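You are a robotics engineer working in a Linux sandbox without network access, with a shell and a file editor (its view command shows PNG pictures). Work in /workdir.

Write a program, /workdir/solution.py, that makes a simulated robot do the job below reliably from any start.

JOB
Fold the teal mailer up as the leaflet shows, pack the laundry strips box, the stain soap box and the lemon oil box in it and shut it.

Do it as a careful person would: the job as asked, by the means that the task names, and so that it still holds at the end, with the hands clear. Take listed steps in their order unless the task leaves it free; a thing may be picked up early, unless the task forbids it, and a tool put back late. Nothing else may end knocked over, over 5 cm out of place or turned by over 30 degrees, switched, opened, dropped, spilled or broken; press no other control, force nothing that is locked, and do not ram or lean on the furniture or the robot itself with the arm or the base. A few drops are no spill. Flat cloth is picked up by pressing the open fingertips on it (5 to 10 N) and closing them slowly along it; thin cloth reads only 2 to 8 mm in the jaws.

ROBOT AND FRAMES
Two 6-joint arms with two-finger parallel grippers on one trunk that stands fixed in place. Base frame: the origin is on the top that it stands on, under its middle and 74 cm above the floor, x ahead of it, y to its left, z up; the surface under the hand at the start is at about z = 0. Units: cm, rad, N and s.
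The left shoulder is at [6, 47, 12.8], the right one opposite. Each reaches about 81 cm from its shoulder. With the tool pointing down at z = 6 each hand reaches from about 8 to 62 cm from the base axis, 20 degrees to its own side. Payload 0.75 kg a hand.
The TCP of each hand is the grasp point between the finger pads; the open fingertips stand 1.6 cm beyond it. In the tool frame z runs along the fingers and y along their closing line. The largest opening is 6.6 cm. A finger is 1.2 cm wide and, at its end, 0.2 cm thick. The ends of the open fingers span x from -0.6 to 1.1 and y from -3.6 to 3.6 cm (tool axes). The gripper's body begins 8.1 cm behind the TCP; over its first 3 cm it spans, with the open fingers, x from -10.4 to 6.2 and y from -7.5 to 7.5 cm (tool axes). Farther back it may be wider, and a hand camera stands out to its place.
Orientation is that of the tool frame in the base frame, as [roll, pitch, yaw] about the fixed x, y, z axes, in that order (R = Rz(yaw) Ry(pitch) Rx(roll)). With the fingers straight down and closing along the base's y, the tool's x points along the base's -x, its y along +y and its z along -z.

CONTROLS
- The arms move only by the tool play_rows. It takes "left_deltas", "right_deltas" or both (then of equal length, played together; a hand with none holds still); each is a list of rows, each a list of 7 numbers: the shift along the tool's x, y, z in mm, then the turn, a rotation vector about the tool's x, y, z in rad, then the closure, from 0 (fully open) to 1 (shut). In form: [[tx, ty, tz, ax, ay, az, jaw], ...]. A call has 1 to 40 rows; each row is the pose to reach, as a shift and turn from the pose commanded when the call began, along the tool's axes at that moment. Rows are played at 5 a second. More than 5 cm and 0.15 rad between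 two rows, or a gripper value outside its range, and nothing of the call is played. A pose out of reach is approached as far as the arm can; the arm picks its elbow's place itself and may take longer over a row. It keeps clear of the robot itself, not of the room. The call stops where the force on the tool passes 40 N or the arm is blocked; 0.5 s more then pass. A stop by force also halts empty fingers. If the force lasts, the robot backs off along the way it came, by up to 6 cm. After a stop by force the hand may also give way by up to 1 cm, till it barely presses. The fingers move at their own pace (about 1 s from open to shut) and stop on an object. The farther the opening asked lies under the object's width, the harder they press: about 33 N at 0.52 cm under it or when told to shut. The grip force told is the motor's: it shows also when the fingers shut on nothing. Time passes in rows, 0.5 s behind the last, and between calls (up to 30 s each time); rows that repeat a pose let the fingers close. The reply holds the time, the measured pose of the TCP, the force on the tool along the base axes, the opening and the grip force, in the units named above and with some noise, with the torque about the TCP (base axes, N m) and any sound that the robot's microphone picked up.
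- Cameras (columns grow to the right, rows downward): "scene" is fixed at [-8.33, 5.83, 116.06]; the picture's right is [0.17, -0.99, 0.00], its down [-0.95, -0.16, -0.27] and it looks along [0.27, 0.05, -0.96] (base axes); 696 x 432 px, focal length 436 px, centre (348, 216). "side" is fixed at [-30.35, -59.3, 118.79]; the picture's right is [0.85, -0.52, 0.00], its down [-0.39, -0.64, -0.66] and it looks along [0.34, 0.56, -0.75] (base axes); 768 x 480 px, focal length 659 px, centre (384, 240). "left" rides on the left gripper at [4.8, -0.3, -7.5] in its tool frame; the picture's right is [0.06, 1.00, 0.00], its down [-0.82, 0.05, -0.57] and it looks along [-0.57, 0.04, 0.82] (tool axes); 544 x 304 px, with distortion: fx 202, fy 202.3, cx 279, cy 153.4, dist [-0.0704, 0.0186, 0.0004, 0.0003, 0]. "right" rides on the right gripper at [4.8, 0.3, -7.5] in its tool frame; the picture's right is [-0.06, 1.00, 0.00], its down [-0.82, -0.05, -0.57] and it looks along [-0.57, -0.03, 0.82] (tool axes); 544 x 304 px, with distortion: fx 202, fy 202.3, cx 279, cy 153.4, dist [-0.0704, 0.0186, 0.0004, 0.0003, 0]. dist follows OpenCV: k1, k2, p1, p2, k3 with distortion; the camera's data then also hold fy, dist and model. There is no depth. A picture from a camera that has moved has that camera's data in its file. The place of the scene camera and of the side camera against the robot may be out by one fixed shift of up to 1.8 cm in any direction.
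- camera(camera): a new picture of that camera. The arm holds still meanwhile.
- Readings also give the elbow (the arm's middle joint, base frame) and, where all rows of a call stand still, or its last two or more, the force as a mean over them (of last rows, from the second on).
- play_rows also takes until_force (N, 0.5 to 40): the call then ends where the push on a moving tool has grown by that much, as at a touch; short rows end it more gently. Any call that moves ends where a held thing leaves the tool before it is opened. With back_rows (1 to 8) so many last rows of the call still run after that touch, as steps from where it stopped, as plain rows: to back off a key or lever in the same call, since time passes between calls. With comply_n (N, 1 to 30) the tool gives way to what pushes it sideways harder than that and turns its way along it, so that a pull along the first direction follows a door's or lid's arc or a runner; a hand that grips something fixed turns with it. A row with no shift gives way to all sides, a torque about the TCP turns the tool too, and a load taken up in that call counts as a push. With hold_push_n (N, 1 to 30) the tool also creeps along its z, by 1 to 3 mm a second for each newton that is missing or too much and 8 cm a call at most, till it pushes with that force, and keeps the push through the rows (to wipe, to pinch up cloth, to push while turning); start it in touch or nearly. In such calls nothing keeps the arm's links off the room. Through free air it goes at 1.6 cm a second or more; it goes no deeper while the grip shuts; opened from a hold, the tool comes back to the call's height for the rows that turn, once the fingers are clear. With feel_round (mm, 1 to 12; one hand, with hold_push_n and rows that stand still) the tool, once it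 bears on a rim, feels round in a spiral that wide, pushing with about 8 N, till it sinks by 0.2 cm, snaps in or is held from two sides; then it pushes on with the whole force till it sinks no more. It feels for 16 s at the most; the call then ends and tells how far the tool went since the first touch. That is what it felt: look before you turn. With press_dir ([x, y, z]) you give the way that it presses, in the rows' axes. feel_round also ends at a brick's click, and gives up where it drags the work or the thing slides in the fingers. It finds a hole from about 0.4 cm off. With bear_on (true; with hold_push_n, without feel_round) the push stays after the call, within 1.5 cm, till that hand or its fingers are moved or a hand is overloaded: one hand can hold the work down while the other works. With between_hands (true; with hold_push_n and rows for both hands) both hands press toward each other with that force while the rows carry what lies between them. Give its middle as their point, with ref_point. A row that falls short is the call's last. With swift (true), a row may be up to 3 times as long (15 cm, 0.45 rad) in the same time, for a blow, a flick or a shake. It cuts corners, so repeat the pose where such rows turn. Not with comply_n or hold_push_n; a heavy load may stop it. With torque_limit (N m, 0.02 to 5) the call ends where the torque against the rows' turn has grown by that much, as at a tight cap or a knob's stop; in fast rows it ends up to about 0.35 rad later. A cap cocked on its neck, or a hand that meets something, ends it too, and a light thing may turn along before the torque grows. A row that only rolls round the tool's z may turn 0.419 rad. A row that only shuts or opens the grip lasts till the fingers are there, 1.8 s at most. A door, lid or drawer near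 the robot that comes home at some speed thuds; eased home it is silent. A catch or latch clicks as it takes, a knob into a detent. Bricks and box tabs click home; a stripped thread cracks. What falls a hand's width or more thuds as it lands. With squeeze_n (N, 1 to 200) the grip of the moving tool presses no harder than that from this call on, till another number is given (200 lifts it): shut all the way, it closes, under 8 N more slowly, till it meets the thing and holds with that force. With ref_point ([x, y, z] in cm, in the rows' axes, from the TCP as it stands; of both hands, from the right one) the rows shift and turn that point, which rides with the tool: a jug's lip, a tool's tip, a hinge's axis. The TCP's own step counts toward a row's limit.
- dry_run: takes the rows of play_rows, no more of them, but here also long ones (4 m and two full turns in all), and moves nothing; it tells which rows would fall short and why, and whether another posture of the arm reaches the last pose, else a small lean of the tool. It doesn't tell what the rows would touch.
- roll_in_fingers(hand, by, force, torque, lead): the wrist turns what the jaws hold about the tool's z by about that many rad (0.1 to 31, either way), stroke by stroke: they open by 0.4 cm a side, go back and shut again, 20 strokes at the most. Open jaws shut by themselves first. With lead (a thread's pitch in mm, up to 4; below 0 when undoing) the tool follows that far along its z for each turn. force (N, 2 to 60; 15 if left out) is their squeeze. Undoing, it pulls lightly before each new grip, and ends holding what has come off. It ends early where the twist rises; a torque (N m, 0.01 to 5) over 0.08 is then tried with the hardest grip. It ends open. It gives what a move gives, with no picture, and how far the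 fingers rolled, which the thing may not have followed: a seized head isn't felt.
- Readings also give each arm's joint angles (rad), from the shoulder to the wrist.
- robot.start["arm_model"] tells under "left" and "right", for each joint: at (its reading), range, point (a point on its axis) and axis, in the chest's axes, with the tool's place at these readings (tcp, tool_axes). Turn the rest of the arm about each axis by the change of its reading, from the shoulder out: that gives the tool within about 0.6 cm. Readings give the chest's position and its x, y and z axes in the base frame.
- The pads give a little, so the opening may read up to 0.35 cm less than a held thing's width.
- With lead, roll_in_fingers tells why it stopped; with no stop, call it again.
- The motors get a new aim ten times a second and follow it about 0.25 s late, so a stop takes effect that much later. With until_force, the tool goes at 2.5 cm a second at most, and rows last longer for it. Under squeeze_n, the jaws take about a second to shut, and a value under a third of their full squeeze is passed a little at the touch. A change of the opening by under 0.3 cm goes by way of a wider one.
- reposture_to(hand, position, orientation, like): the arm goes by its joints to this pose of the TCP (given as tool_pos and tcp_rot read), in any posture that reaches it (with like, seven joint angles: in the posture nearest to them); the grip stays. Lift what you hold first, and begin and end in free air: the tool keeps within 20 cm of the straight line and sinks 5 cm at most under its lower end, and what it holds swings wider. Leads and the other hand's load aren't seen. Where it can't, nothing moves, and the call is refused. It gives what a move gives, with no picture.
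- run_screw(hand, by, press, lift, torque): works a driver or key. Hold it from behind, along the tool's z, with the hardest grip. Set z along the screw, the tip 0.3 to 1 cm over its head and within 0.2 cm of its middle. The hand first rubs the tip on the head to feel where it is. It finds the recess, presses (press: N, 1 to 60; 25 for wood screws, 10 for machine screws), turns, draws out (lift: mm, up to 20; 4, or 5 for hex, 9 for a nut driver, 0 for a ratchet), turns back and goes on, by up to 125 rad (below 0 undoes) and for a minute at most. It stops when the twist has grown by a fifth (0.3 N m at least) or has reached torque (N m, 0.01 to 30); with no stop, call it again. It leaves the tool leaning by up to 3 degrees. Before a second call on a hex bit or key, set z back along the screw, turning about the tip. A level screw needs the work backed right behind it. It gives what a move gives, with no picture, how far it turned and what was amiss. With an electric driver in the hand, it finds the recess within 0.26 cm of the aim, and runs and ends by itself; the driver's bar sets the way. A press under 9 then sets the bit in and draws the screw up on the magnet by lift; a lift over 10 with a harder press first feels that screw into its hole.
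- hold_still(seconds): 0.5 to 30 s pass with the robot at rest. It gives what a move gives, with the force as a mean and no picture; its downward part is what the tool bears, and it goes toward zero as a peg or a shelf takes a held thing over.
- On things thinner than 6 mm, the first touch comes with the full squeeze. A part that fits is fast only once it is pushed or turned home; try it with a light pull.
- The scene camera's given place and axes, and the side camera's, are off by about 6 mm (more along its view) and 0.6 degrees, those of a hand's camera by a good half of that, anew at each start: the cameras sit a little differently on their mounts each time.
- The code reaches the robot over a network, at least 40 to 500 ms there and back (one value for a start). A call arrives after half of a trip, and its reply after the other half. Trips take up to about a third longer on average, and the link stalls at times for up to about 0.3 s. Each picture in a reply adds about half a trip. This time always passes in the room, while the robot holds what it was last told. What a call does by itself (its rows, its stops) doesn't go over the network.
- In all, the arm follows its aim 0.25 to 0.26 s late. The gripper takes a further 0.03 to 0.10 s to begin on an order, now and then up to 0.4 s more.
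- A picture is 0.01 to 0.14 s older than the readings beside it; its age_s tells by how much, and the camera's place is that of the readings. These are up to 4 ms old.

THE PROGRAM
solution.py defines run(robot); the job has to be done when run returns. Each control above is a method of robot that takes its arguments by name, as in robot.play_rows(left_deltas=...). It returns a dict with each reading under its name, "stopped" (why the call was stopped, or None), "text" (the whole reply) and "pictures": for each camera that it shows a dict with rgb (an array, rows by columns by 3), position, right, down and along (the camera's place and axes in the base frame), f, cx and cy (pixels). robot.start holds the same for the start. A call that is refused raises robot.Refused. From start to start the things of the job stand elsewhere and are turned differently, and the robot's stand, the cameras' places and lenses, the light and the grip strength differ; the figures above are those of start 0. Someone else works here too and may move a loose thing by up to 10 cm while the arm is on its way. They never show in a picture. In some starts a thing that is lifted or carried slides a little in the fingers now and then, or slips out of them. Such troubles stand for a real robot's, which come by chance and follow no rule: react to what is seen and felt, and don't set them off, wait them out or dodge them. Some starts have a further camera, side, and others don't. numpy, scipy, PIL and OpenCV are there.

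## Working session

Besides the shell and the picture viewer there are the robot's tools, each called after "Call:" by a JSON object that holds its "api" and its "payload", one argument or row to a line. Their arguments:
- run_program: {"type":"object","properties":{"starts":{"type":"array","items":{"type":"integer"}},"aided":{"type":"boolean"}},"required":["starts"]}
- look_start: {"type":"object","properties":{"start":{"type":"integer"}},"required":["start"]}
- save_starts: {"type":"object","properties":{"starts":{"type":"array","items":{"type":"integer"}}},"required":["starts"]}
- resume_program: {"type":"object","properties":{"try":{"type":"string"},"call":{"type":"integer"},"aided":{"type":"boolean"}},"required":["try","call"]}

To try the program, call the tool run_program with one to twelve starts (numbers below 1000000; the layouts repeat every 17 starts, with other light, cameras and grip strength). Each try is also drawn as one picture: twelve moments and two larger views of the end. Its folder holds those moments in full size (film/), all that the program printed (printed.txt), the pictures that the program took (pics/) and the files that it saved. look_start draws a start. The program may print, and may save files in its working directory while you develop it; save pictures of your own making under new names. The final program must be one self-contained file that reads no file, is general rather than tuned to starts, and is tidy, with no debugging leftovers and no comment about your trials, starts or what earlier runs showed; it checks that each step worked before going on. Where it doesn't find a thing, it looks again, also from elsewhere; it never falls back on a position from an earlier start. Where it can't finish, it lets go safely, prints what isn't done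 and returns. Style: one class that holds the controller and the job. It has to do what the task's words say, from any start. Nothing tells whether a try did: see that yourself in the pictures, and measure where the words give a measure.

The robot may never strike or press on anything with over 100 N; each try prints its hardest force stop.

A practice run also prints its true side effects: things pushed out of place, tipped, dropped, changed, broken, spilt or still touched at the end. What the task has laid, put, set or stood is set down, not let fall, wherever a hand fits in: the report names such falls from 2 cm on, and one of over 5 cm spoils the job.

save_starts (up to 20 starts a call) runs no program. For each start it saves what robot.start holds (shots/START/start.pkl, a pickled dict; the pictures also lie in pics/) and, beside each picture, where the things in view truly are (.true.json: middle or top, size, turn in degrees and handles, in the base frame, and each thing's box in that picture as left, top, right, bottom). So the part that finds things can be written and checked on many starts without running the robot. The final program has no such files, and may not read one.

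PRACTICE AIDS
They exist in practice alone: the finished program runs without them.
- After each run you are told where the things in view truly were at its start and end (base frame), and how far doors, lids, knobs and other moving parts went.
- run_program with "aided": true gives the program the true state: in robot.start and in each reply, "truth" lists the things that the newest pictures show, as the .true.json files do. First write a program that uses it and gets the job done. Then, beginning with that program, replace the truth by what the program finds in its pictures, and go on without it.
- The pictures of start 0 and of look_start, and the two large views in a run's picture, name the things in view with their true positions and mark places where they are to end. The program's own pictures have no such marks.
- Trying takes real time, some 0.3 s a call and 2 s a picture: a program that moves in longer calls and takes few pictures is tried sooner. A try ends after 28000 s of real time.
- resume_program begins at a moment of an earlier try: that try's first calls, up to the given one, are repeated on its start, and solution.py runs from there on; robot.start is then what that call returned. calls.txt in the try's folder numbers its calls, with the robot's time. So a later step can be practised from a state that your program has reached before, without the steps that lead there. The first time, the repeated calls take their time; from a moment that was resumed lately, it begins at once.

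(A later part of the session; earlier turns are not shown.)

Call:
{"api": "run_program", "payload": {
  "starts": [3,4,8,9,11,12,14,16],
  "aided": true
}}

```text
start 3: the program ran to its end; ended at 1580 s after 849 calls; force stops 4, the hardest at 40 N; side effects: none; picture: runs/073_start3/film.png
truly, at the start (base frame, cm): teal mailer middle [6.5, 22.9, 0.2], turned -78.0 degrees; laundry strips box middle [26.9, -7.0, 1.7], turned -23.0 degrees; teal mailer inside top [6.9, 23.0, 0.3], turned -78.0 degrees; stain soap box middle [23.4, -15.4, 1.8], turned -23.0 degrees; lemon oil box middle [20.1, -23.2, 1.8], turned -23.0 degrees; small black board middle [23.5, -15.1, 0.5], turned -23.0 degrees; teal mailer tuck flap middle [35.0, 28.9, 0.2], turned to -0.0 degrees (shut 90.0, open 0.0); teal mailer lid middle [25.8, 27.0, 0.2], turned to -0.0 degrees (shut 90.0, open 0.0); teal mailer left lid wing middle [23.4, 38.6, 0.2], turned to 0.0 degrees (shut 90.0, open 0.0); teal mailer right lid wing middle [28.3, 15.4, 0.2], turned to 0.0 degrees (shut 90.0, open 0.0); teal mailer back wall middle [16.2, 24.9, 0.2], turned to -0.0 degrees (shut 90.0, open 0.0); teal mailer right inner wall middle [10.9, 1.7, 0.2], turned to 0.0 degrees (shut 90.0, open 0.0); teal mailer right back ear middle [18.7, 12.3, 0.2], turned to 0.0 degrees (shut 90.0, open 0.0); teal mailer right wall top middle [10.2, 5.5, 0.2], turned to 0.0 degrees (shut 90.0, open 0.0); teal mailer left back ear middle [13.4, 37.5, 0.2], turned to 0.0 degrees (shut 90.0, open 0.0); teal mailer right outer wall middle [9.4, 9.3, 0.2], turned to 0.0 degrees (shut 90.0, open 0.0)
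truly, at the end (base frame, cm): teal mailer middle [43.9, 0.1, 0.2], turned -46.0 degrees; laundry strips box middle [47.9, -2.6, 1.1], turned 44.0 degrees; teal mailer inside top [44.1, 0.4, 0.3], turned -46.0 degrees; stain soap box middle [40.6, 4.7, 1.2], turned -135.0 degrees; lemon oil box middle [43.8, 0.9, 1.2], turned -136.0 degrees; teal mailer left wall top middle [36.9, 7.3, 7.3], turned to 83.6 degrees (shut 90.0, open 0.0); teal mailer left lid wing middle [37.7, 6.3, 5.5], turned to 101.9 degrees (shut 90.0, open 0.0); teal mailer left front ear middle [34.3, 4.8, 3.7], turned to 89.6 degrees (shut 90.0, open 0.0); teal mailer left outer wall middle [36.6, 7.6, 3.7], turned to 89.6 degrees (shut 90.0, open 0.0); teal mailer left inner wall middle [37.1, 7.1, 3.8], turned to 95.8 degrees (shut 90.0, open 0.0); teal mailer tuck flap middle [39.5, -4.1, 5.7], turned to 94.9 degrees (shut 90.0, open 0.0); teal mailer left back ear middle [39.4, 9.8, 3.6], turned to 89.6 degrees (shut 90.0, open 0.0); teal mailer front wall middle [39.2, -4.4, 3.7], turned to 87.6 degrees (shut 90.0, open 0.0); teal mailer lid middle [44.1, 0.3, 8.1], turned to 82.8 degrees (shut 90.0, open 0.0); teal mailer right wall top middle [50.8, -7.1, 7.3], turned to 82.3 degrees (shut 90.0, open 0.0); teal mailer right front ear middle [48.2, -9.6, 3.7], turned to 89.6 degrees (shut 90.0, open 0.0)
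truly, parts that move: teal mailer tuck flap turns from 90 (shut) to 0 (open) degrees: -0 at the start, -0 to 133 on the way, 94.9 at the end; teal mailer lid turns from 90 (shut) to 0 (open) degrees: -0 at the start, -0 to 83.3 on the way, 82.8 at the end; teal mailer left lid wing turns from 90 (shut) to 0 (open) degrees: 0 at the start, 0 to 172 on the way, 101.9 at the end; teal mailer right lid wing turns from 90 (shut) to 0 (open) degrees: 0 at the start, 0 to 172 on the way, 101.5 at the end; teal mailer back wall turns from 90 (shut) to 0 (open) degrees: -0 at the start, -0 to 91.1 on the way, 89.4 at the end; teal mailer right inner wall turns from 90 (shut) to 0 (open) degrees: 0 at the start, 0 to 101.8 on the way, 97.1 at the end; teal mailer right back ear turns from 90 (shut) to 0 (open) degrees: 0 at the start, 0 to 146.3 on the way, 89.6 at the end; teal mailer right wall top turns from 90 (shut) to 0 (open) degrees: 0 at the start, 0 to 83.3 on the way, 82.3 at the end

start 4: the program ran to its end; ended at 183 s after 124 calls; force stops 5, the hardest at 40 N; side effects: none; picture: runs/073_start4/film.png
truly, at the start (base frame, cm): teal mailer middle [10.0, 23.1, 0.2], turned -64.0 degrees; laundry strips box middle [16.9, -22.8, 1.7], turned 128.0 degrees; teal mailer inside top [10.4, 23.3, 0.3], turned -64.0 degrees; stain soap box middle [24.1, -17.3, 1.8], turned 128.0 degrees; lemon oil box middle [30.9, -12.1, 1.8], turned 128.0 degrees; small black board middle [23.9, -17.4, 0.5], turned 128.0 degrees; teal mailer right inner wall middle [19.4, 3.6, 0.2], turned to 0.0 degrees (shut 90.0, open 0.0); teal mailer right lid wing middle [33.0, 21.0, 0.2], turned to 0.0 degrees (shut 90.0, open 0.0); teal mailer right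 back ear middle [24.5, 15.8, 0.2], turned to 0.0 degrees (shut 90.0, open 0.0); teal mailer right wall top middle [17.8, 7.1, 0.2], turned to 0.0 degrees (shut 90.0, open 0.0); teal mailer lid middle [27.8, 31.7, 0.2], turned to -0.0 degrees (shut 90.0, open 0.0); teal mailer back wall middle [19.0, 27.4, 0.2], turned to -0.0 degrees (shut 90.0, open 0.0); teal mailer right outer wall middle [16.1, 10.6, 0.2], turned to 0.0 degrees (shut 90.0, open 0.0); teal mailer tuck flap middle [36.3, 35.8, 0.2], turned to -0.0 degrees (shut 90.0, open 0.0); teal mailer right front ear middle [6.8, 7.2, 0.2], turned to -0.0 degrees (shut 90.0, open 0.0); teal mailer left lid wing middle [22.7, 42.4, 0.2], turned to 0.0 degrees (shut 90.0, open 0.0)
truly, at the end (base frame, cm): teal mailer middle [13.1, 20.4, 0.2], turned -64.0 degrees; laundry strips box middle [16.9, -22.8, 1.7], turned 128.0 degrees; teal mailer inside top [13.4, 20.6, 0.3], turned -64.0 degrees; stain soap box middle [24.1, -17.3, 1.8], turned 128.0 degrees; lemon oil box middle [30.9, -12.1, 1.8], turned 128.0 degrees; teal mailer left back ear middle [16.1, 36.3, 0.2], turned to 0.0 degrees (shut 90.0, open 0.0); teal mailer left lid wing middle [25.5, 39.9, 0.2], turned to 0.0 degrees (shut 90.0, open 0.0); teal mailer right inner wall middle [22.7, 1.1, 0.2], turned to 0.0 degrees (shut 90.0, open 0.0); teal mailer right wall top middle [21.0, 4.5, 0.2], turned to 0.0 degrees (shut 90.0, open 0.0); teal mailer back wall middle [22.0, 24.8, 0.2], turned to 0.0 degrees (shut 90.0, open 0.0); teal mailer lid middle [30.8, 29.2, 0.2], turned to -0.0 degrees (shut 90.0, open 0.0); teal mailer right back ear middle [27.6, 13.3, 0.2], turned to 0.0 degrees (shut 90.0, open 0.0); teal mailer right outer wall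 middle [19.3, 8.0, 0.2], turned to 0.0 degrees (shut 90.0, open 0.0); teal mailer left outer wall middle [6.9, 32.8, 0.2], turned to -0.0 degrees (shut 90.0, open 0.0); teal mailer left wall top middle [5.2, 36.3, 0.2], turned to 0.0 degrees (shut 90.0, open 0.0); teal mailer tuck flap middle [39.2, 33.4, 0.2], turned to 0.0 degrees (shut 90.0, open 0.0)
truly, parts that move: teal mailer right inner wall turns from 90 (shut) to 0 (open) degrees: 0 at the start, 0 to 0 on the way, 0 at the end; teal mailer right lid wing turns from 90 (shut) to 0 (open) degrees: 0 at the start, 0 to 0 on the way, 0 at the end; teal mailer right back ear turns from 90 (shut) to 0 (open) degrees: 0 at the start, 0 to 0 on the way, 0 at the end; teal mailer right wall top turns from 90 (shut) to 0 (open) degrees: 0 at the start, 0 to 0 on the way, 0 at the end; teal mailer lid turns from 90 (shut) to 0 (open) degrees: -0 at the start, -0 to -0 on the way, -0 at the end; teal mailer back wall turns from 90 (shut) to 0 (open) degrees: -0 at the start, -0 to -0 on the way, 0 at the end; teal mailer right outer wall turns from 90 (shut) to 0 (open) degrees: 0 at the start, 0 to 0 on the way, 0 at the end; teal mailer tuck flap turns from 90 (shut) to 0 (open) degrees: -0 at the start, -0 to -0 on the way, 0 at the end

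start 8: the program ran to its end; ended at 144 s after 120 calls; force stops 5, the hardest at 40 N; side effects: none; picture: runs/073_start8/film.png
truly, at the start (base frame, cm): teal mailer middle [8.5, 25.8, 0.2], turned -61.0 degrees; laundry strips box middle [10.3, -20.3, 1.7], turned 50.0 degrees; teal mailer inside top [8.9, 26.0, 0.3], turned -61.0 degrees; stain soap box middle [17.3, -26.1, 1.8], turned 50.0 degrees; lemon oil box middle [23.9, -31.6, 1.8], turned 50.0 degrees; teal mailer right back ear middle [23.4, 19.4, 0.2], turned to 0.0 degrees (shut 90.0, open 0.0); teal mailer right lid wing middle [31.6, 25.2, 0.2], turned to 0.0 degrees (shut 90.0, open 0.0); teal mailer right inner wall middle [19.1, 7.0, 0.2], turned to 0.0 degrees (shut 90.0, open 0.0); teal mailer right wall top middle [17.2, 10.3, 0.2], turned to 0.0 degrees (shut 90.0, open 0.0); teal mailer right outer wall middle [15.3, 13.7, 0.2], turned to 0.0 degrees (shut 90.0, open 0.0); small black board middle [17.1, -25.9, 0.5], turned 50.0 degrees; teal mailer back wall middle [17.2, 30.7, 0.2], turned to -0.0 degrees (shut 90.0, open 0.0); teal mailer lid middle [25.7, 35.5, 0.2], turned to -0.0 degrees (shut 90.0, open 0.0); teal mailer right front ear middle [6.3, 9.8, 0.2], turned to -0.0 degrees (shut 90.0, open 0.0); teal mailer tuck flap middle [34.0, 40.1, 0.2], turned to -0.0 degrees (shut 90.0, open 0.0); teal mailer front wall middle [-0.1, 21.0, 0.2], turned to 0.0 degrees (shut 90.0, open 0.0)
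truly, at the end (base frame, cm): teal mailer middle [9.6, 20.3, 0.2], turned -60.0 degrees; laundry strips box middle [10.3, -20.3, 1.7], turned 50.0 degrees; teal mailer inside top [9.9, 20.5, 0.3], turned -60.0 degrees; stain soap box middle [17.3, -26.1, 1.8], turned 50.0 degrees; lemon oil box middle [23.9, -31.6, 1.8], turned 50.0 degrees; teal mailer lid middle [26.7, 30.1, 0.2], turned to -0.0 degrees (shut 90.0, open 0.0); teal mailer back wall middle [18.2, 25.2, 0.2], turned to 0.0 degrees (shut 90.0, open 0.0); teal mailer left lid wing middle [20.8, 40.4, 0.2], turned to 0.2 degrees (shut 90.0, open 0.0); teal mailer tuck flap middle [34.9, 34.8, 0.2], turned to 0.0 degrees (shut 90.0, open 0.0); teal mailer left back ear middle [11.7, 36.3, 0.2], turned to 0.3 degrees (shut 90.0, open 0.0); teal mailer right lid wing middle [32.7, 19.9, 0.2], turned to 0.0 degrees (shut 90.0, open 0.0); teal mailer right wall top middle [18.5, 4.9, 0.2], turned to 0.0 degrees (shut 90.0, open 0.0); teal mailer right inner wall middle [20.4, 1.5, 0.2], turned to 0.0 degrees (shut 90.0, open 0.0); teal mailer right outer wall middle [16.5, 8.2, 0.2], turned to 0.0 degrees (shut 90.0, open 0.0); teal mailer right back ear middle [24.5, 14.0, 0.2], turned to 0.1 degrees (shut 90.0, open 0.0); teal mailer right front ear middle [7.5, 4.2, 0.2], turned to 0.0 degrees (shut 90.0, open 0.0)
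truly, parts that move: teal mailer right back ear turns from 90 (shut) to 0 (open) degrees: 0 at the start, 0 to 0.1 on the way, 0.1 at the end; teal mailer right lid wing turns from 90 (shut) to 0 (open) degrees: 0 at the start, 0 to 0 on the way, 0 at the end; teal mailer right inner wall turns from 90 (shut) to 0 (open) degrees: 0 at the start, 0 to 0 on the way, 0 at the end; teal mailer right wall top turns from 90 (shut) to 0 (open) degrees: 0 at the start, 0 to 0 on the way, 0 at the end; teal mailer right outer wall turns from 90 (shut) to 0 (open) degrees: 0 at the start, 0 to 0 on the way, 0 at the end; teal mailer back wall turns from 90 (shut) to 0 (open) degrees: -0 at the start, -0 to -0 on the way, 0 at the end; teal mailer lid turns from 90 (shut) to 0 (open) degrees: -0 at the start, -0 to -0 on the way, -0 at the end; teal mailer right front ear turns from 90 (shut) to 0 (open) degrees: -0 at the start, -0 to -0 on the way, 0 at the end

start 9: the program ran to its end; ended at 700 s after 548 calls; force stops 4, the hardest at 40 N; side effects: none; picture: runs/073_start9/film.png
truly, at the start (base frame, cm): teal mailer middle [6.6, 21.0, 0.2], turned -85.0 degrees; laundry strips box middle [1.5, -21.1, 1.7], turned 63.0 degrees; teal mailer inside top [7.0, 21.0, 0.3], turned -85.0 degrees; stain soap box middle [9.6, -25.3, 1.8], turned 63.0 degrees; lemon oil box middle [17.1, -29.1, 1.8], turned 63.0 degrees; teal mailer right lid wing middle [27.4, 11.0, 0.2], turned to 0.0 degrees (shut 90.0, open 0.0); teal mailer right back ear middle [17.6, 9.1, 0.2], turned to 0.0 degrees (shut 90.0, open 0.0); teal mailer tuck flap middle [35.6, 23.7, 0.2], turned to -0.0 degrees (shut 90.0, open 0.0); teal mailer lid middle [26.2, 22.8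, 0.2], turned to -0.0 degrees (shut 90.0, open 0.0); teal mailer back wall middle [16.5, 21.9, 0.2], turned to -0.0 degrees (shut 90.0, open 0.0); teal mailer right inner wall middle [8.6, -0.5, 0.2], turned to 0.0 degrees (shut 90.0, open 0.0); teal mailer right wall top middle [8.2, 3.3, 0.2], turned to 0.0 degrees (shut 90.0, open 0.0); teal mailer right outer wall middle [7.9, 7.2, 0.2], turned to 0.0 degrees (shut 90.0, open 0.0); small black board middle [9.3, -25.1, 0.5], turned 63.0 degrees; teal mailer left lid wing middle [25.2, 34.7, 0.2], turned to 0.0 degrees (shut 90.0, open 0.0); teal mailer right front ear middle [-2.0, 7.3, 0.2], turned to -0.0 degrees (shut 90.0, open 0.0)
truly, at the end (base frame, cm): teal mailer middle [23.8, 13.7, 0.2], turned -92.0 degrees; laundry strips box middle [1.5, -21.1, 1.7], turned 63.0 degrees; teal mailer inside top [24.2, 13.7, 0.3], turned -92.0 degrees; stain soap box middle [9.6, -25.3, 1.8], turned 63.0 degrees; lemon oil box middle [17.1, -29.1, 1.8], turned 63.0 degrees; teal mailer left outer wall middle [24.4, 27.6, 0.2], turned to -0.0 degrees (shut 90.0, open 0.0); teal mailer left wall top middle [24.5, 31.5, 0.2], turned to 0.0 degrees (shut 90.0, open 0.0); teal mailer left inner wall middle [24.7, 35.3, 0.2], turned to 0.0 degrees (shut 90.0, open 0.0); teal mailer left back ear middle [34.1, 26.2, 0.2], turned to 0.1 degrees (shut 90.0, open 0.0); teal mailer left front ear middle [14.5, 27.0, 0.2], turned to 0.2 degrees (shut 90.0, open 0.0); teal mailer right inner wall middle [22.9, -7.9, 0.2], turned to 0.0 degrees (shut 90.0, open 0.0); teal mailer right back ear middle [33.0, 0.4, 0.2], turned to 0.2 degrees (shut 90.0, open 0.0); teal mailer right wall top middle [23.0, -4.0, 0.2], turned to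 0.0 degrees (shut 90.0, open 0.0); teal mailer right outer wall middle [23.2, -0.2, 0.2], turned to 0.0 degrees (shut 90.0, open 0.0); teal mailer back wall middle [33.7, 13.3, 0.2], turned to -0.0 degrees (shut 90.0, open 0.0); teal mailer right lid wing middle [43.1, 1.0, 0.2], turned to 0.1 degrees (shut 90.0, open 0.0)
truly, parts that move: teal mailer right lid wing turns from 90 (shut) to 0 (open) degrees: 0 at the start, 0 to 0.1 on the way, 0.1 at the end; teal mailer right back ear turns from 90 (shut) to 0 (open) degrees: 0 at the start, 0 to 0.2 on the way, 0.2 at the end; teal mailer tuck flap turns from 90 (shut) to 0 (open) degrees: -0 at the start, -0 to -0 on the way, 0 at the end; teal mailer lid turns from 90 (shut) to 0 (open) degrees: -0 at the start, -0 to -0 on the way, -0 at the end; teal mailer back wall turns from 90 (shut) to 0 (open) degrees: -0 at the start, -0.1 to -0 on the way, -0 at the end; teal mailer right inner wall turns from 90 (shut) to 0 (open) degrees: 0 at the start, 0 to 0 on the way, 0 at the end; teal mailer right wall top turns from 90 (shut) to 0 (open) degrees: 0 at the start, 0 to 0 on the way, 0 at the end; teal mailer right outer wall turns from 90 (shut) to 0 (open) degrees: 0 at the start, 0 to 0.2 on the way, 0 at the end

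start 11: the program ran to its end; ended at 547 s after 464 calls; force stops 7, the hardest at 40 N; side effects: none; picture: runs/073_start11/film.png
truly, at the start (base frame, cm): teal mailer middle [4.9, 18.8, 0.2], turned -85.0 degrees; laundry strips box middle [18.1, -20.0, 1.7], turned -95.0 degrees; teal mailer inside top [5.3, 18.9, 0.3], turned -85.0 degrees; stain soap box middle [9.0, -19.1, 1.8], turned -95.0 degrees; lemon oil box middle [0.6, -18.3, 1.8], turned -95.0 degrees; teal mailer tuck flap middle [33.9, 21.6, 0.2], turned to -0.0 degrees (shut 90.0, open 0.0); teal mailer lid middle [24.5, 20.7, 0.2], turned to -0.0 degrees (shut 90.0, open 0.0); teal mailer right lid wing middle [25.7, 8.9, 0.2], turned to 0.0 degrees (shut 90.0, open 0.0); teal mailer left lid wing middle [23.4, 32.5, 0.2], turned to 0.0 degrees (shut 90.0, open 0.0); teal mailer back wall middle [14.8, 19.8, 0.2], turned to -0.0 degrees (shut 90.0, open 0.0); teal mailer right back ear middle [15.8, 6.9, 0.2], turned to 0.0 degrees (shut 90.0, open 0.0); small black board middle [9.3, -19.1, 0.5], turned -95.0 degrees; teal mailer left back ear middle [13.4, 32.6, 0.2], turned to 0.0 degrees (shut 90.0, open 0.0); leaflet middle [55.6, 46.4, 13.3], turned -93.0 degrees; teal mailer right inner wall middle [6.9, -2.7, 0.2], turned to 0.0 degrees (shut 90.0, open 0.0); teal mailer right outer wall middle [6.2, 5.0, 0.2], turned to 0.0 degrees (shut 90.0, open 0.0)
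truly, at the end (base frame, cm): teal mailer middle [25.4, 14.9, 0.2], turned -115.0 degrees; laundry strips box middle [18.1, -20.9, 1.7], turned -97.0 degrees; teal mailer inside top [25.8, 14.7, 0.3], turned -115.0 degrees; stain soap box middle [9.1, -19.7, 1.8], turned -98.0 degrees; lemon oil box middle [0.7, -18.6, 1.8], turned -98.0 degrees; teal mailer left outer wall middle [31.4, 27.4, 0.2], turned to 0.0 degrees (shut 90.0, open 0.0); teal mailer left wall top middle [33.0, 30.9, 0.2], turned to 0.0 degrees (shut 90.0, open 0.0); teal mailer left front ear middle [22.1, 30.7, 0.2], turned to 0.4 degrees (shut 90.0, open 0.0); teal mailer left inner wall middle [34.7, 34.4, 0.2], turned to 0.0 degrees (shut 90.0, open 0.0); teal mailer right inner wall middle [16.1, -4.6, 0.2], turned to 0.1 degrees (shut 90.0, open 0.0); teal mailer right wall top middle [17.8, -1.2, 0.2], turned to 0.0 degrees (shut 90.0, open 0.0); teal mailer right back ear middle [28.7, -1.0, 0.2], turned to 0.0 degrees (shut 90.0, open 0.0); teal mailer left back ear middle [39.8, 22.3, 0.2], turned to 0.0 degrees (shut 90.0, open 0.0); teal mailer right outer wall middle [19.4, 2.3, 0.2], turned to 0.0 degrees (shut 90.0, open 0.0); teal mailer front wall middle [16.4, 19.1, 0.2], turned to 0.0 degrees (shut 90.0, open 0.0); teal mailer right lid wing middle [38.2, -4.3, 0.2], turned to 0.1 degrees (shut 90.0, open 0.0)
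truly, parts that move: teal mailer tuck flap turns from 90 (shut) to 0 (open) degrees: -0 at the start, -0 to -0 on the way, 0 at the end; teal mailer lid turns from 90 (shut) to 0 (open) degrees: -0 at the start, -0 to -0 on the way, -0 at the end; teal mailer right lid wing turns from 90 (shut) to 0 (open) degrees: 0 at the start, 0 to 0.2 on the way, 0.1 at the end; teal mailer left lid wing turns from 90 (shut) to 0 (open) degrees: 0 at the start, 0 to 0.2 on the way, 0.2 at the end; teal mailer back wall turns from 90 (shut) to 0 (open) degrees: -0 at the start, -0.1 to -0 on the way, 0 at the end; teal mailer right back ear turns from 90 (shut) to 0 (open) degrees: 0 at the start, 0 to 0 on the way, 0 at the end; teal mailer left back ear turns from 90 (shut) to 0 (open) degrees: 0 at the start, 0 to 0 on the way, 0 at the end; teal mailer right inner wall turns from 90 (shut) to 0 (open) degrees: 0 at the start, 0 to 0.2 on the way, 0.1 at the end

start 12: the program ran to its end; ended at 669 s after 395 calls; force stops 6, the hardest at 40 N; side effects: none; picture: runs/073_start12/film.png
truly, at the start (base frame, cm): teal mailer middle [0.8, 24.6, 0.2], turned -72.0 degrees; laundry strips box middle [1.0, -28.2, 1.7], turned 82.0 degrees; teal mailer inside top [1.2, 24.7, 0.3], turned -72.0 degrees; stain soap box middle [10.0, -29.4, 1.8], turned 82.0 degrees; lemon oil box middle [18.4, -30.6, 1.8], turned 82.0 degrees; leaflet middle [52.7, 54.1, 13.3], turned -95.0 degrees; teal mailer tuck flap middle [28.5, 33.7, 0.2], turned to -0.0 degrees (shut 90.0, open 0.0); orange t-shirt middle [28.6, 67.3, 3.1]; teal mailer left lid wing middle [15.9, 42.1, 0.2], turned to 0.0 degrees (shut 90.0, open 0.0); small black board middle [9.7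, -29.4, 0.5], turned 82.0 degrees; teal mailer lid middle [19.6, 30.8, 0.2], turned to -0.0 degrees (shut 90.0, open 0.0); teal mailer right lid wing middle [23.4, 19.5, 0.2], turned to 0.0 degrees (shut 90.0, open 0.0); teal mailer back wall middle [10.3, 27.7, 0.2], turned to -0.0 degrees (shut 90.0, open 0.0)
truly, at the end (base frame, cm): teal mailer middle [22.8, 9.5, 0.2], turned -69.0 degrees; laundry strips box middle [1.0, -28.2, 1.7], turned 82.0 degrees; teal mailer inside top [23.2, 9.6, 0.3], turned -69.0 degrees; stain soap box middle [10.0, -29.4, 1.8], turned 82.0 degrees; lemon oil box middle [18.4, -30.6, 1.8], turned 82.0 degrees; teal mailer left outer wall middle [17.9, 22.5, 0.2], turned to 0.0 degrees (shut 90.0, open 0.0); teal mailer left wall top middle [16.5, 26.1, 0.2], turned to -0.0 degrees (shut 90.0, open 0.0); teal mailer left front ear middle [9.1, 18.1, 0.2], turned to 0.3 degrees (shut 90.0, open 0.0); teal mailer left inner wall middle [15.2, 29.7, 0.2], turned to 0.0 degrees (shut 90.0, open 0.0); teal mailer left back ear middle [27.5, 25.0, 0.2], turned to 0.2 degrees (shut 90.0, open 0.0); teal mailer front wall middle [13.5, 6.0, 0.2], turned to 0.0 degrees (shut 90.0, open 0.0); teal mailer right wall top middle [29.1, -7.2, 0.2], turned to 0.0 degrees (shut 90.0, open 0.0); teal mailer right inner wall middle [30.5, -10.7, 0.2], turned to -0.0 degrees (shut 90.0, open 0.0); teal mailer right outer wall middle [27.7, -3.5, 0.2], turned to 0.1 degrees (shut 90.0, open 0.0); teal mailer right front ear middle [18.2, -6.0, 0.2], turned to 0.3 degrees (shut 90.0, open 0.0); teal mailer back wall middle [32.1, 13.0, 0.2], turned to -0.0 degrees (shut 90.0, open 0.0)
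truly, parts that move: teal mailer tuck flap turns from 90 (shut) to 0 (open) degrees: -0 at the start, -0 to -0 on the way, 0 at the end; teal mailer left lid wing turns from 90 (shut) to 0 (open) degrees: 0 at the start, 0 to 0.2 on the way, 0.2 at the end; teal mailer lid turns from 90 (shut) to 0 (open) degrees: -0 at the start, -0 to -0 on the way, -0 at the end; teal mailer right lid wing turns from 90 (shut) to 0 (open) degrees: 0 at the start, 0 to 0.1 on the way, 0.1 at the end; teal mailer back wall turns from 90 (shut) to 0 (open) degrees: -0 at the start, -0 to -0 on the way, -0 at the end; teal mailer right back ear turns from 90 (shut) to 0 (open) degrees: 0 at the start, 0 to 0.1 on the way, 0.1 at the end; teal mailer right outer wall turns from 90 (shut) to 0 (open) degrees: 0 at the start, 0 to 0.2 on the way, 0.1 at the end; teal mailer right wall top turns from 90 (shut) to 0 (open) degrees: 0 at the start, 0 to 0 on the way, 0 at the end

start 14: the program ran to its end; ended at 1206 s after 744 calls; force stops 0; side effects: none; picture: runs/073_start14/film.png
truly, at the start (base frame, cm): teal mailer middle [11.2, 28.6, 0.2], turned -110.0 degrees; laundry strips box middle [23.7, -23.2, 1.7], turned -160.0 degrees; teal mailer inside top [11.5, 28.4, 0.3], turned -110.0 degrees; stain soap box middle [20.6, -14.6, 1.8], turned -160.0 degrees; lemon oil box middle [17.7, -6.6, 1.8], turned -160.0 degrees; teal mailer right lid wing middle [25.7, 10.6, 0.2], turned to 0.0 degrees (shut 90.0, open 0.0); teal mailer left lid wing middle [33.8, 33.0, 0.2], turned to 0.0 degrees (shut 90.0, open 0.0); small black board middle [20.7, -14.9, 0.5], turned -160.0 degrees; teal mailer lid middle [29.7, 21.8, 0.2], turned to -0.0 degrees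 (shut 90.0, open 0.0); teal mailer left back ear middle [24.8, 37.3, 0.2], turned to 0.0 degrees (shut 90.0, open 0.0); teal mailer tuck flap middle [38.6, 18.6, 0.2], turned to -0.0 degrees (shut 90.0, open 0.0); teal mailer right back ear middle [16.0, 13.1, 0.2], turned to 0.0 degrees (shut 90.0, open 0.0); teal mailer back wall middle [20.5, 25.2, 0.2], turned to -0.0 degrees (shut 90.0, open 0.0); teal mailer left outer wall middle [15.9, 41.6, 0.2], turned to 0.0 degrees (shut 90.0, open 0.0); teal mailer left wall top middle [17.3, 45.3, 0.2], turned to 0.0 degrees (shut 90.0, open 0.0); teal mailer right inner wall middle [3.8, 8.3, 0.2], turned to 0.0 degrees (shut 90.0, open 0.0)
truly, at the end (base frame, cm): teal mailer middle [36.8, 2.5, 0.2], turned -61.0 degrees; laundry strips box middle [39.8, -2.1, 1.1], turned 30.0 degrees; teal mailer inside top [37.2, 2.7, 0.3], turned -61.0 degrees; stain soap box middle [34.2, 7.5, 1.2], turned 29.0 degrees; lemon oil box middle [37.0, 2.9, 1.2], turned -151.0 degrees; teal mailer left wall top middle [32.0, 11.3, 7.3], turned to 81.4 degrees (shut 90.0, open 0.0); teal mailer left lid wing middle [32.3, 9.9, 5.6], turned to 102.0 degrees (shut 90.0, open 0.0); teal mailer tuck flap middle [31.4, -0.5, 6.0], turned to 96.5 degrees (shut 90.0, open 0.0); teal mailer left front ear middle [28.7, 9.4, 3.8], turned to 89.6 degrees (shut 90.0, open 0.0); teal mailer right wall top middle [41.7, -6.3, 7.3], turned to 80.5 degrees (shut 90.0, open 0.0); teal mailer left inner wall middle [32.2, 10.9, 3.9], turned to 98.0 degrees (shut 90.0, open 0.0); teal mailer left outer wall middle [31.8, 11.6, 3.7], turned to 89.7 degrees (shut 90.0, open 0.0); teal mailer lid middle [36.9, 2.5, 8.2], turned to 80.1 degrees (shut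 90.0, open 0.0); teal mailer right front ear middle [38.4, -8.1, 3.8], turned to 89.6 degrees (shut 90.0, open 0.0); teal mailer front wall middle [31.0, -0.7, 3.7], turned to 85.4 degrees (shut 90.0, open 0.0); teal mailer right lid wing middle [40.9, -5.5, 5.6], turned to 94.5 degrees (shut 90.0, open 0.0)
truly, parts that move: teal mailer right lid wing turns from 90 (shut) to 0 (open) degrees: 0 at the start, 0 to 172 on the way, 94.5 at the end; teal mailer left lid wing turns from 90 (shut) to 0 (open) degrees: 0 at the start, 0 to 172 on the way, 102 at the end; teal mailer lid turns from 90 (shut) to 0 (open) degrees: -0 at the start, -1.3 to 81.7 on the way, 80.1 at the end; teal mailer left back ear turns from 90 (shut) to 0 (open) degrees: 0 at the start, 0 to 143 on the way, 89.6 at the end; teal mailer tuck flap turns from 90 (shut) to 0 (open) degrees: -0 at the start, -0 to 134.7 on the way, 96.5 at the end; teal mailer right back ear turns from 90 (shut) to 0 (open) degrees: 0 at the start, 0 to 147.2 on the way, 89.6 at the end; teal mailer back wall turns from 90 (shut) to 0 (open) degrees: -0 at the start, -0 to 91.1 on the way, 91.1 at the end; teal mailer left outer wall turns from 90 (shut) to 0 (open) degrees: 0 at the start, -0.1 to 90 on the way, 89.7 at the end

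start 16: the program ran to its end; ended at 165 s after 126 calls; force stops 5, the hardest at 40 N; side effects: none; picture: runs/073_start16/film.png
truly, at the start (base frame, cm): teal mailer middle [-0.1, 24.9, 0.2], turned -74.0 degrees; laundry strips box middle [13.5, -20.8, 1.7], turned 85.0 degrees; teal mailer inside top [0.3, 25.0, 0.3], turned -74.0 degrees; stain soap box middle [22.5, -21.6, 1.8], turned 85.0 degrees; lemon oil box middle [31.0, -22.4, 1.8], turned 85.0 degrees; teal mailer right lid wing middle [22.2, 18.8, 0.2], turned to 0.0 degrees (shut 90.0, open 0.0); teal mailer tuck flap middle [28.0, 32.7, 0.2], turned to -0.0 degrees (shut 90.0, open 0.0); small black board middle [22.2, -21.6, 0.5], turned 85.0 degrees; teal mailer lid middle [18.9, 30.2, 0.2], turned to -0.0 degrees (shut 90.0, open 0.0); teal mailer right back ear middle [12.8, 15.1, 0.2], turned to 0.0 degrees (shut 90.0, open 0.0); teal mailer back wall middle [9.5, 27.6, 0.2], turned to -0.0 degrees (shut 90.0, open 0.0); teal mailer left lid wing middle [15.8, 41.7, 0.2], turned to 0.0 degrees (shut 90.0, open 0.0); teal mailer right inner wall middle [5.7, 4.1, 0.2], turned to 0.0 degrees (shut 90.0, open 0.0); teal mailer right outer wall middle [3.6, 11.5, 0.2], turned to 0.0 degrees (shut 90.0, open 0.0); teal mailer right wall top middle [4.7, 7.8, 0.2], turned to 0.0 degrees (shut 90.0, open 0.0)
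truly, at the end (base frame, cm): teal mailer middle [1.1, 21.8, 0.2], turned -74.0 degrees; laundry strips box middle [13.5, -20.8, 1.7], turned 85.0 degrees; teal mailer inside top [1.5, 21.9, 0.3], turned -74.0 degrees; stain soap box middle [22.5, -21.6, 1.8], turned 85.0 degrees; lemon oil box middle [31.0, -22.4, 1.8], turned 85.0 degrees; teal mailer left front ear middle [-12.0, 31.4, 0.2], turned to -0.0 degrees (shut 90.0, open 0.0); teal mailer right outer wall middle [5.0, 8.4, 0.2], turned to 0.0 degrees (shut 90.0, open 0.0); teal mailer right wall top middle [6.0, 4.7, 0.2], turned to 0.0 degrees (shut 90.0, open 0.0); teal mailer left outer wall middle [-2.8, 35.1, 0.2], turned to 0.0 degrees (shut 90.0, open 0.0); teal mailer right inner wall middle [7.1, 1.0, 0.2], turned to -0.0 degrees (shut 90.0, open 0.0); teal mailer right back ear middle [14.1, 12.2, 0.2], turned to 0.0 degrees (shut 90.0, open 0.0); teal mailer left wall top middle [-3.9, 38.9, 0.2], turned to -0.0 degrees (shut 90.0, open 0.0); teal mailer left inner wall middle [-5.0, 42.5, 0.2], turned to 0.0 degrees (shut 90.0, open 0.0); teal mailer front wall middle [-8.5, 19.0, 0.2], turned to 0.2 degrees (shut 90.0, open 0.0); teal mailer right front ear middle [-4.8, 6.7, 0.2], turned to 0.0 degrees (shut 90.0, open 0.0); teal mailer left back ear middle [6.9, 36.9, 0.2], turned to 0.1 degrees (shut 90.0, open 0.0)
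truly, parts that move: teal mailer right lid wing turns from 90 (shut) to 0 (open) degrees: 0 at the start, 0 to 0 on the way, 0 at the end; teal mailer tuck flap turns from 90 (shut) to 0 (open) degrees: -0 at the start, -0 to -0 on the way, -0 at the end; teal mailer lid turns from 90 (shut) to 0 (open) degrees: -0 at the start, -0 to -0 on the way, -0 at the end; teal mailer right back ear turns from 90 (shut) to 0 (open) degrees: 0 at the start, 0 to 0 on the way, 0 at the end; teal mailer back wall turns from 90 (shut) to 0 (open) degrees: -0 at the start, -0 to -0 on the way, 0 at the end; teal mailer left lid wing turns from 90 (shut) to 0 (open) degrees: 0 at the start, 0 to 0 on the way, 0 at the end; teal mailer right inner wall turns from 90 (shut) to 0 (open) degrees: 0 at the start, 0 to 0 on the way, -0 at the end; teal mailer right outer wall turns from 90 (shut) to 0 (open) degrees: 0 at the start, 0 to 0 on the way, 0 at the end
```

```bash
cd /workdir; for d in runs/073_*; do echo "$d $(stat -c %y $d/log.txt | cut -c12-19) $(grep -c afresh $d/log.txt) $(tail -2 $d/log.txt | head -1 | cut -c1-150)"; done
```

```text
runs/073_start11 18:15:15 12 464 Stopped, since it did not take in 10 tries. Not done: lift the front wall off the table; raise the back wall; raise the front wall; fold in the ri
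runs/073_start12 18:16:59 7 395 Stopped, since it did not take in 10 tries. Not done: lift the front wall off the table; raise the back wall; raise the front wall; fold in the ri
runs/073_start14 18:33:09 0 744 The mailer is folded, packed and shut.
runs/073_start16 18:07:30 5 126 Stopped, since it did not take in 5 tries. Not done: find the blank and pull it into the open; lift the front wall off the table; raise the back w
runs/073_start3 18:39:13 5 849 The mailer is folded, packed and shut.
runs/073_start4 18:07:30 5 124 Stopped, since it did not take in 5 tries. Not done: find the blank and pull it into the open; lift the front wall off the table; raise the back w
runs/073_start8 18:06:58 5 120 Stopped, since it did not take in 5 tries. Not done: find the blank and pull it into the open; lift the front wall off the table; raise the back w
runs/073_start9 18:18:08 11 548 Stopped, since it did not take in 10 tries. Not done: lift the front wall off the table; raise the back wall; raise the front wall; fold in the ri
```

```bash
cd /workdir; for s in 4 8 16; do echo "--- $s"; cut -c1-170 runs/073_start$s/log.txt | head -22; done
```

```text
--- 4
0 == 0 find the blank and pull it into the open  cpu 0
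21 calib 1481 0.26 10.1,23.1,-63 off -0.1,0.0,-1 
21   plan [ 36.    12.5  -63.44] c0.4 left#4/8 m1.9 r0.8
22   tight transit left -0.6
27  glance 10.1,23.1,-63 off -0.1,0.0,-1 
31    hold l [0.  2.  0.3] [ 0. -0. -1.] w 0.0 F [ 0. -2.  4.]
32   STOP play_rows stopped in row 4 (left hand): the force on the tool passed its limit at 40 N (the readings are from after the  []
32 Starting the step afresh: stopped in row 4 (left hand): the force on the tool passed its limit at 40 N (the readings are from after the stop); the commanded pose is no
40 look 10.5,22.6,-63 off -0.1,0.0,-1 
40   plan [ 36.    12.5  -63.22] c0.4 left#4/8 m1.9 r0.8
40   plan [ 36.    12.5  -63.22] c0.4 left#4/8 m1.9 r0.8
45  glance 10.5,22.6,-63 off -0.1,0.0,-1 
49    hold l [0.  2.  0.3] [ 0. -0. -1.] w 0.01 F [-0. -1. 10.]
50   STOP play_rows stopped in row 5 (left hand): the force on the tool passed its limit at 40 N (the readings are from after the  []
50 Starting the step afresh: stopped in row 5 (left hand): the force on the tool passed its limit at 40 N (the readings are from after the stop); the commanded pose is no
59 look 11.6,21.9,-63 off -0.1,0.1,-1 
59   plan [ 36.    12.5  -63.09] c0.4 left#4/8 m1.9 r0.6
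59   plan [ 36.    12.5  -63.09] c0.4 left#4/8 m1.9 r0.6
59   tight transit left -0.9
65  glance 11.6,21.9,-63 off -0.1,0.1,-1 
69    hold l [0.  2.  0.3] [ 0. -0. -1.] w 0.0 F [-0. -1. 11.]
70   STOP play_rows stopped in row 4 (left hand): the force on the tool passed its limit at 40 N (the readings are from after the  []
--- 8
0 == 0 find the blank and pull it into the open  cpu 0
25 calib 1290 0.21 8.6,25.8,-60 off -0.1,0.0,-1 
25   plan [ 28.5   15.   -60.03] c1.0 left#6/8 m1.9 r1.9
31  glance 8.6,25.8,-60 off -0.1,0.0,-1 
35    hold l [6.  2.  0.3] [ 0. -0. -1.] w 0.0 F [ 1. -3.  4.]
36   STOP play_rows stopped in row 5 (left hand): the force on the tool passed its limit at 40 N (the readings are from after the  []
36 Starting the step afresh: stopped in row 5 (left hand): the force on the tool passed its limit at 40 N (the readings are from after the stop); the commanded pose is no
44 look 8.8,24.6,-60 off 0.0,-0.0,-0 
44   plan [ 28.5   15.   -59.78] c1.0 left#4/8 m1.9 r1.9
44   plan [ 28.5   15.   -59.78] c1.0 left#4/8 m1.9 r1.9
50  glance 8.8,24.6,-60 off -0.0,0.0,-0 
54    hold l [6.  2.  0.3] [ 0. -0. -1.] w 0.01 F [ 1. -2.  9.]
55   STOP play_rows stopped in row 4 (left hand): the force on the tool passed its limit at 40 N (the readings are from after the  []
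55 Starting the step afresh: stopped in row 4 (left hand): the force on the tool passed its limit at 40 N (the readings are from after the stop); the commanded pose is no
63 look 9.0,23.8,-60 off -0.0,0.0,-0 
63   plan [ 28.5   15.   -59.79] c1.0 left#4/8 m1.9 r1.9
63   plan [ 28.5   15.   -59.79] c1.0 left#4/8 m1.9 r1.9
69  glance 9.0,23.7,-60 off -0.0,0.1,-0 
73    hold l [6.  2.  0.3] [ 0. -0. -1.] w 0.01 F [-0.  1. 11.]
74   STOP play_rows stopped in row 5 (left hand): the force on the tool passed its limit at 40 N (the readings are from after the  []
74 Starting the step afresh: stopped in row 5 (left hand): the force on the tool passed its limit at 40 N (the readings are from after the stop); the commanded pose is no
82 look 9.4,21.6,-60 off -0.1,-0.0,-0 
--- 16
0 == 0 find the blank and pull it into the open  cpu 0
24 calib 1212 0.24 0.3,24.7,-75 off -0.4,0.2,1 
24   plan [ 28.5   15.   -75.15] c1.0 left#6/8 m1.9 r1.9
30  glance 0.3,24.7,-75 off -0.4,0.2,1 
34    hold l [6.  2.  0.3] [ 0. -0. -1.] w 0.04 F [ 1. -4.  4.]
35   STOP play_rows stopped in row 4 (left hand): the force on the tool passed its limit at 40 N (the readings are from after the  []
35 Starting the step afresh: stopped in row 4 (left hand): the force on the tool passed its limit at 40 N (the readings are from after the stop); the commanded pose is no
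46 look 0.4,24.3,-75 off -0.4,0.3,0 
46   plan [ 28.5   15.   -75.11] c1.0 left#6/8 m1.9 r1.9
46   plan [ 28.5   15.   -75.11] c1.0 left#6/8 m1.9 r1.9
54  glance 0.4,24.3,-75 off -0.4,0.3,0 
58    hold l [6.  2.  0.3] [ 0. -0. -1.] w 0.04 F [-0. -3.  8.]
59   STOP play_rows stopped in row 4 (left hand): the force on the tool passed its limit at 40 N (the readings are from after the  []
59 Starting the step afresh: stopped in row 4 (left hand): the force on the tool passed its limit at 40 N (the readings are from after the stop); the commanded pose is no
68 look 0.5,23.9,-75 off -0.4,0.2,1 
68   plan [ 28.5  15.  -75. ] c1.0 left#4/8 m1.9 r1.9
68   plan [ 28.5  15.  -75. ] c1.0 left#4/8 m1.9 r1.9
75  glance 0.5,23.9,-75 off -0.4,0.2,1 
79    hold l [6.  2.  0.3] [ 0. -0. -1.] w 0.02 F [ 0. -1.  3.]
80   STOP play_rows stopped in row 4 (left hand): the force on the tool passed its limit at 40 N (the readings are from after the  []
80 Starting the step afresh: stopped in row 4 (left hand): the force on the tool passed its limit at 40 N (the readings are from after the stop); the commanded pose is no
88 look 0.7,23.2,-75 off -0.4,0.2,1 
```

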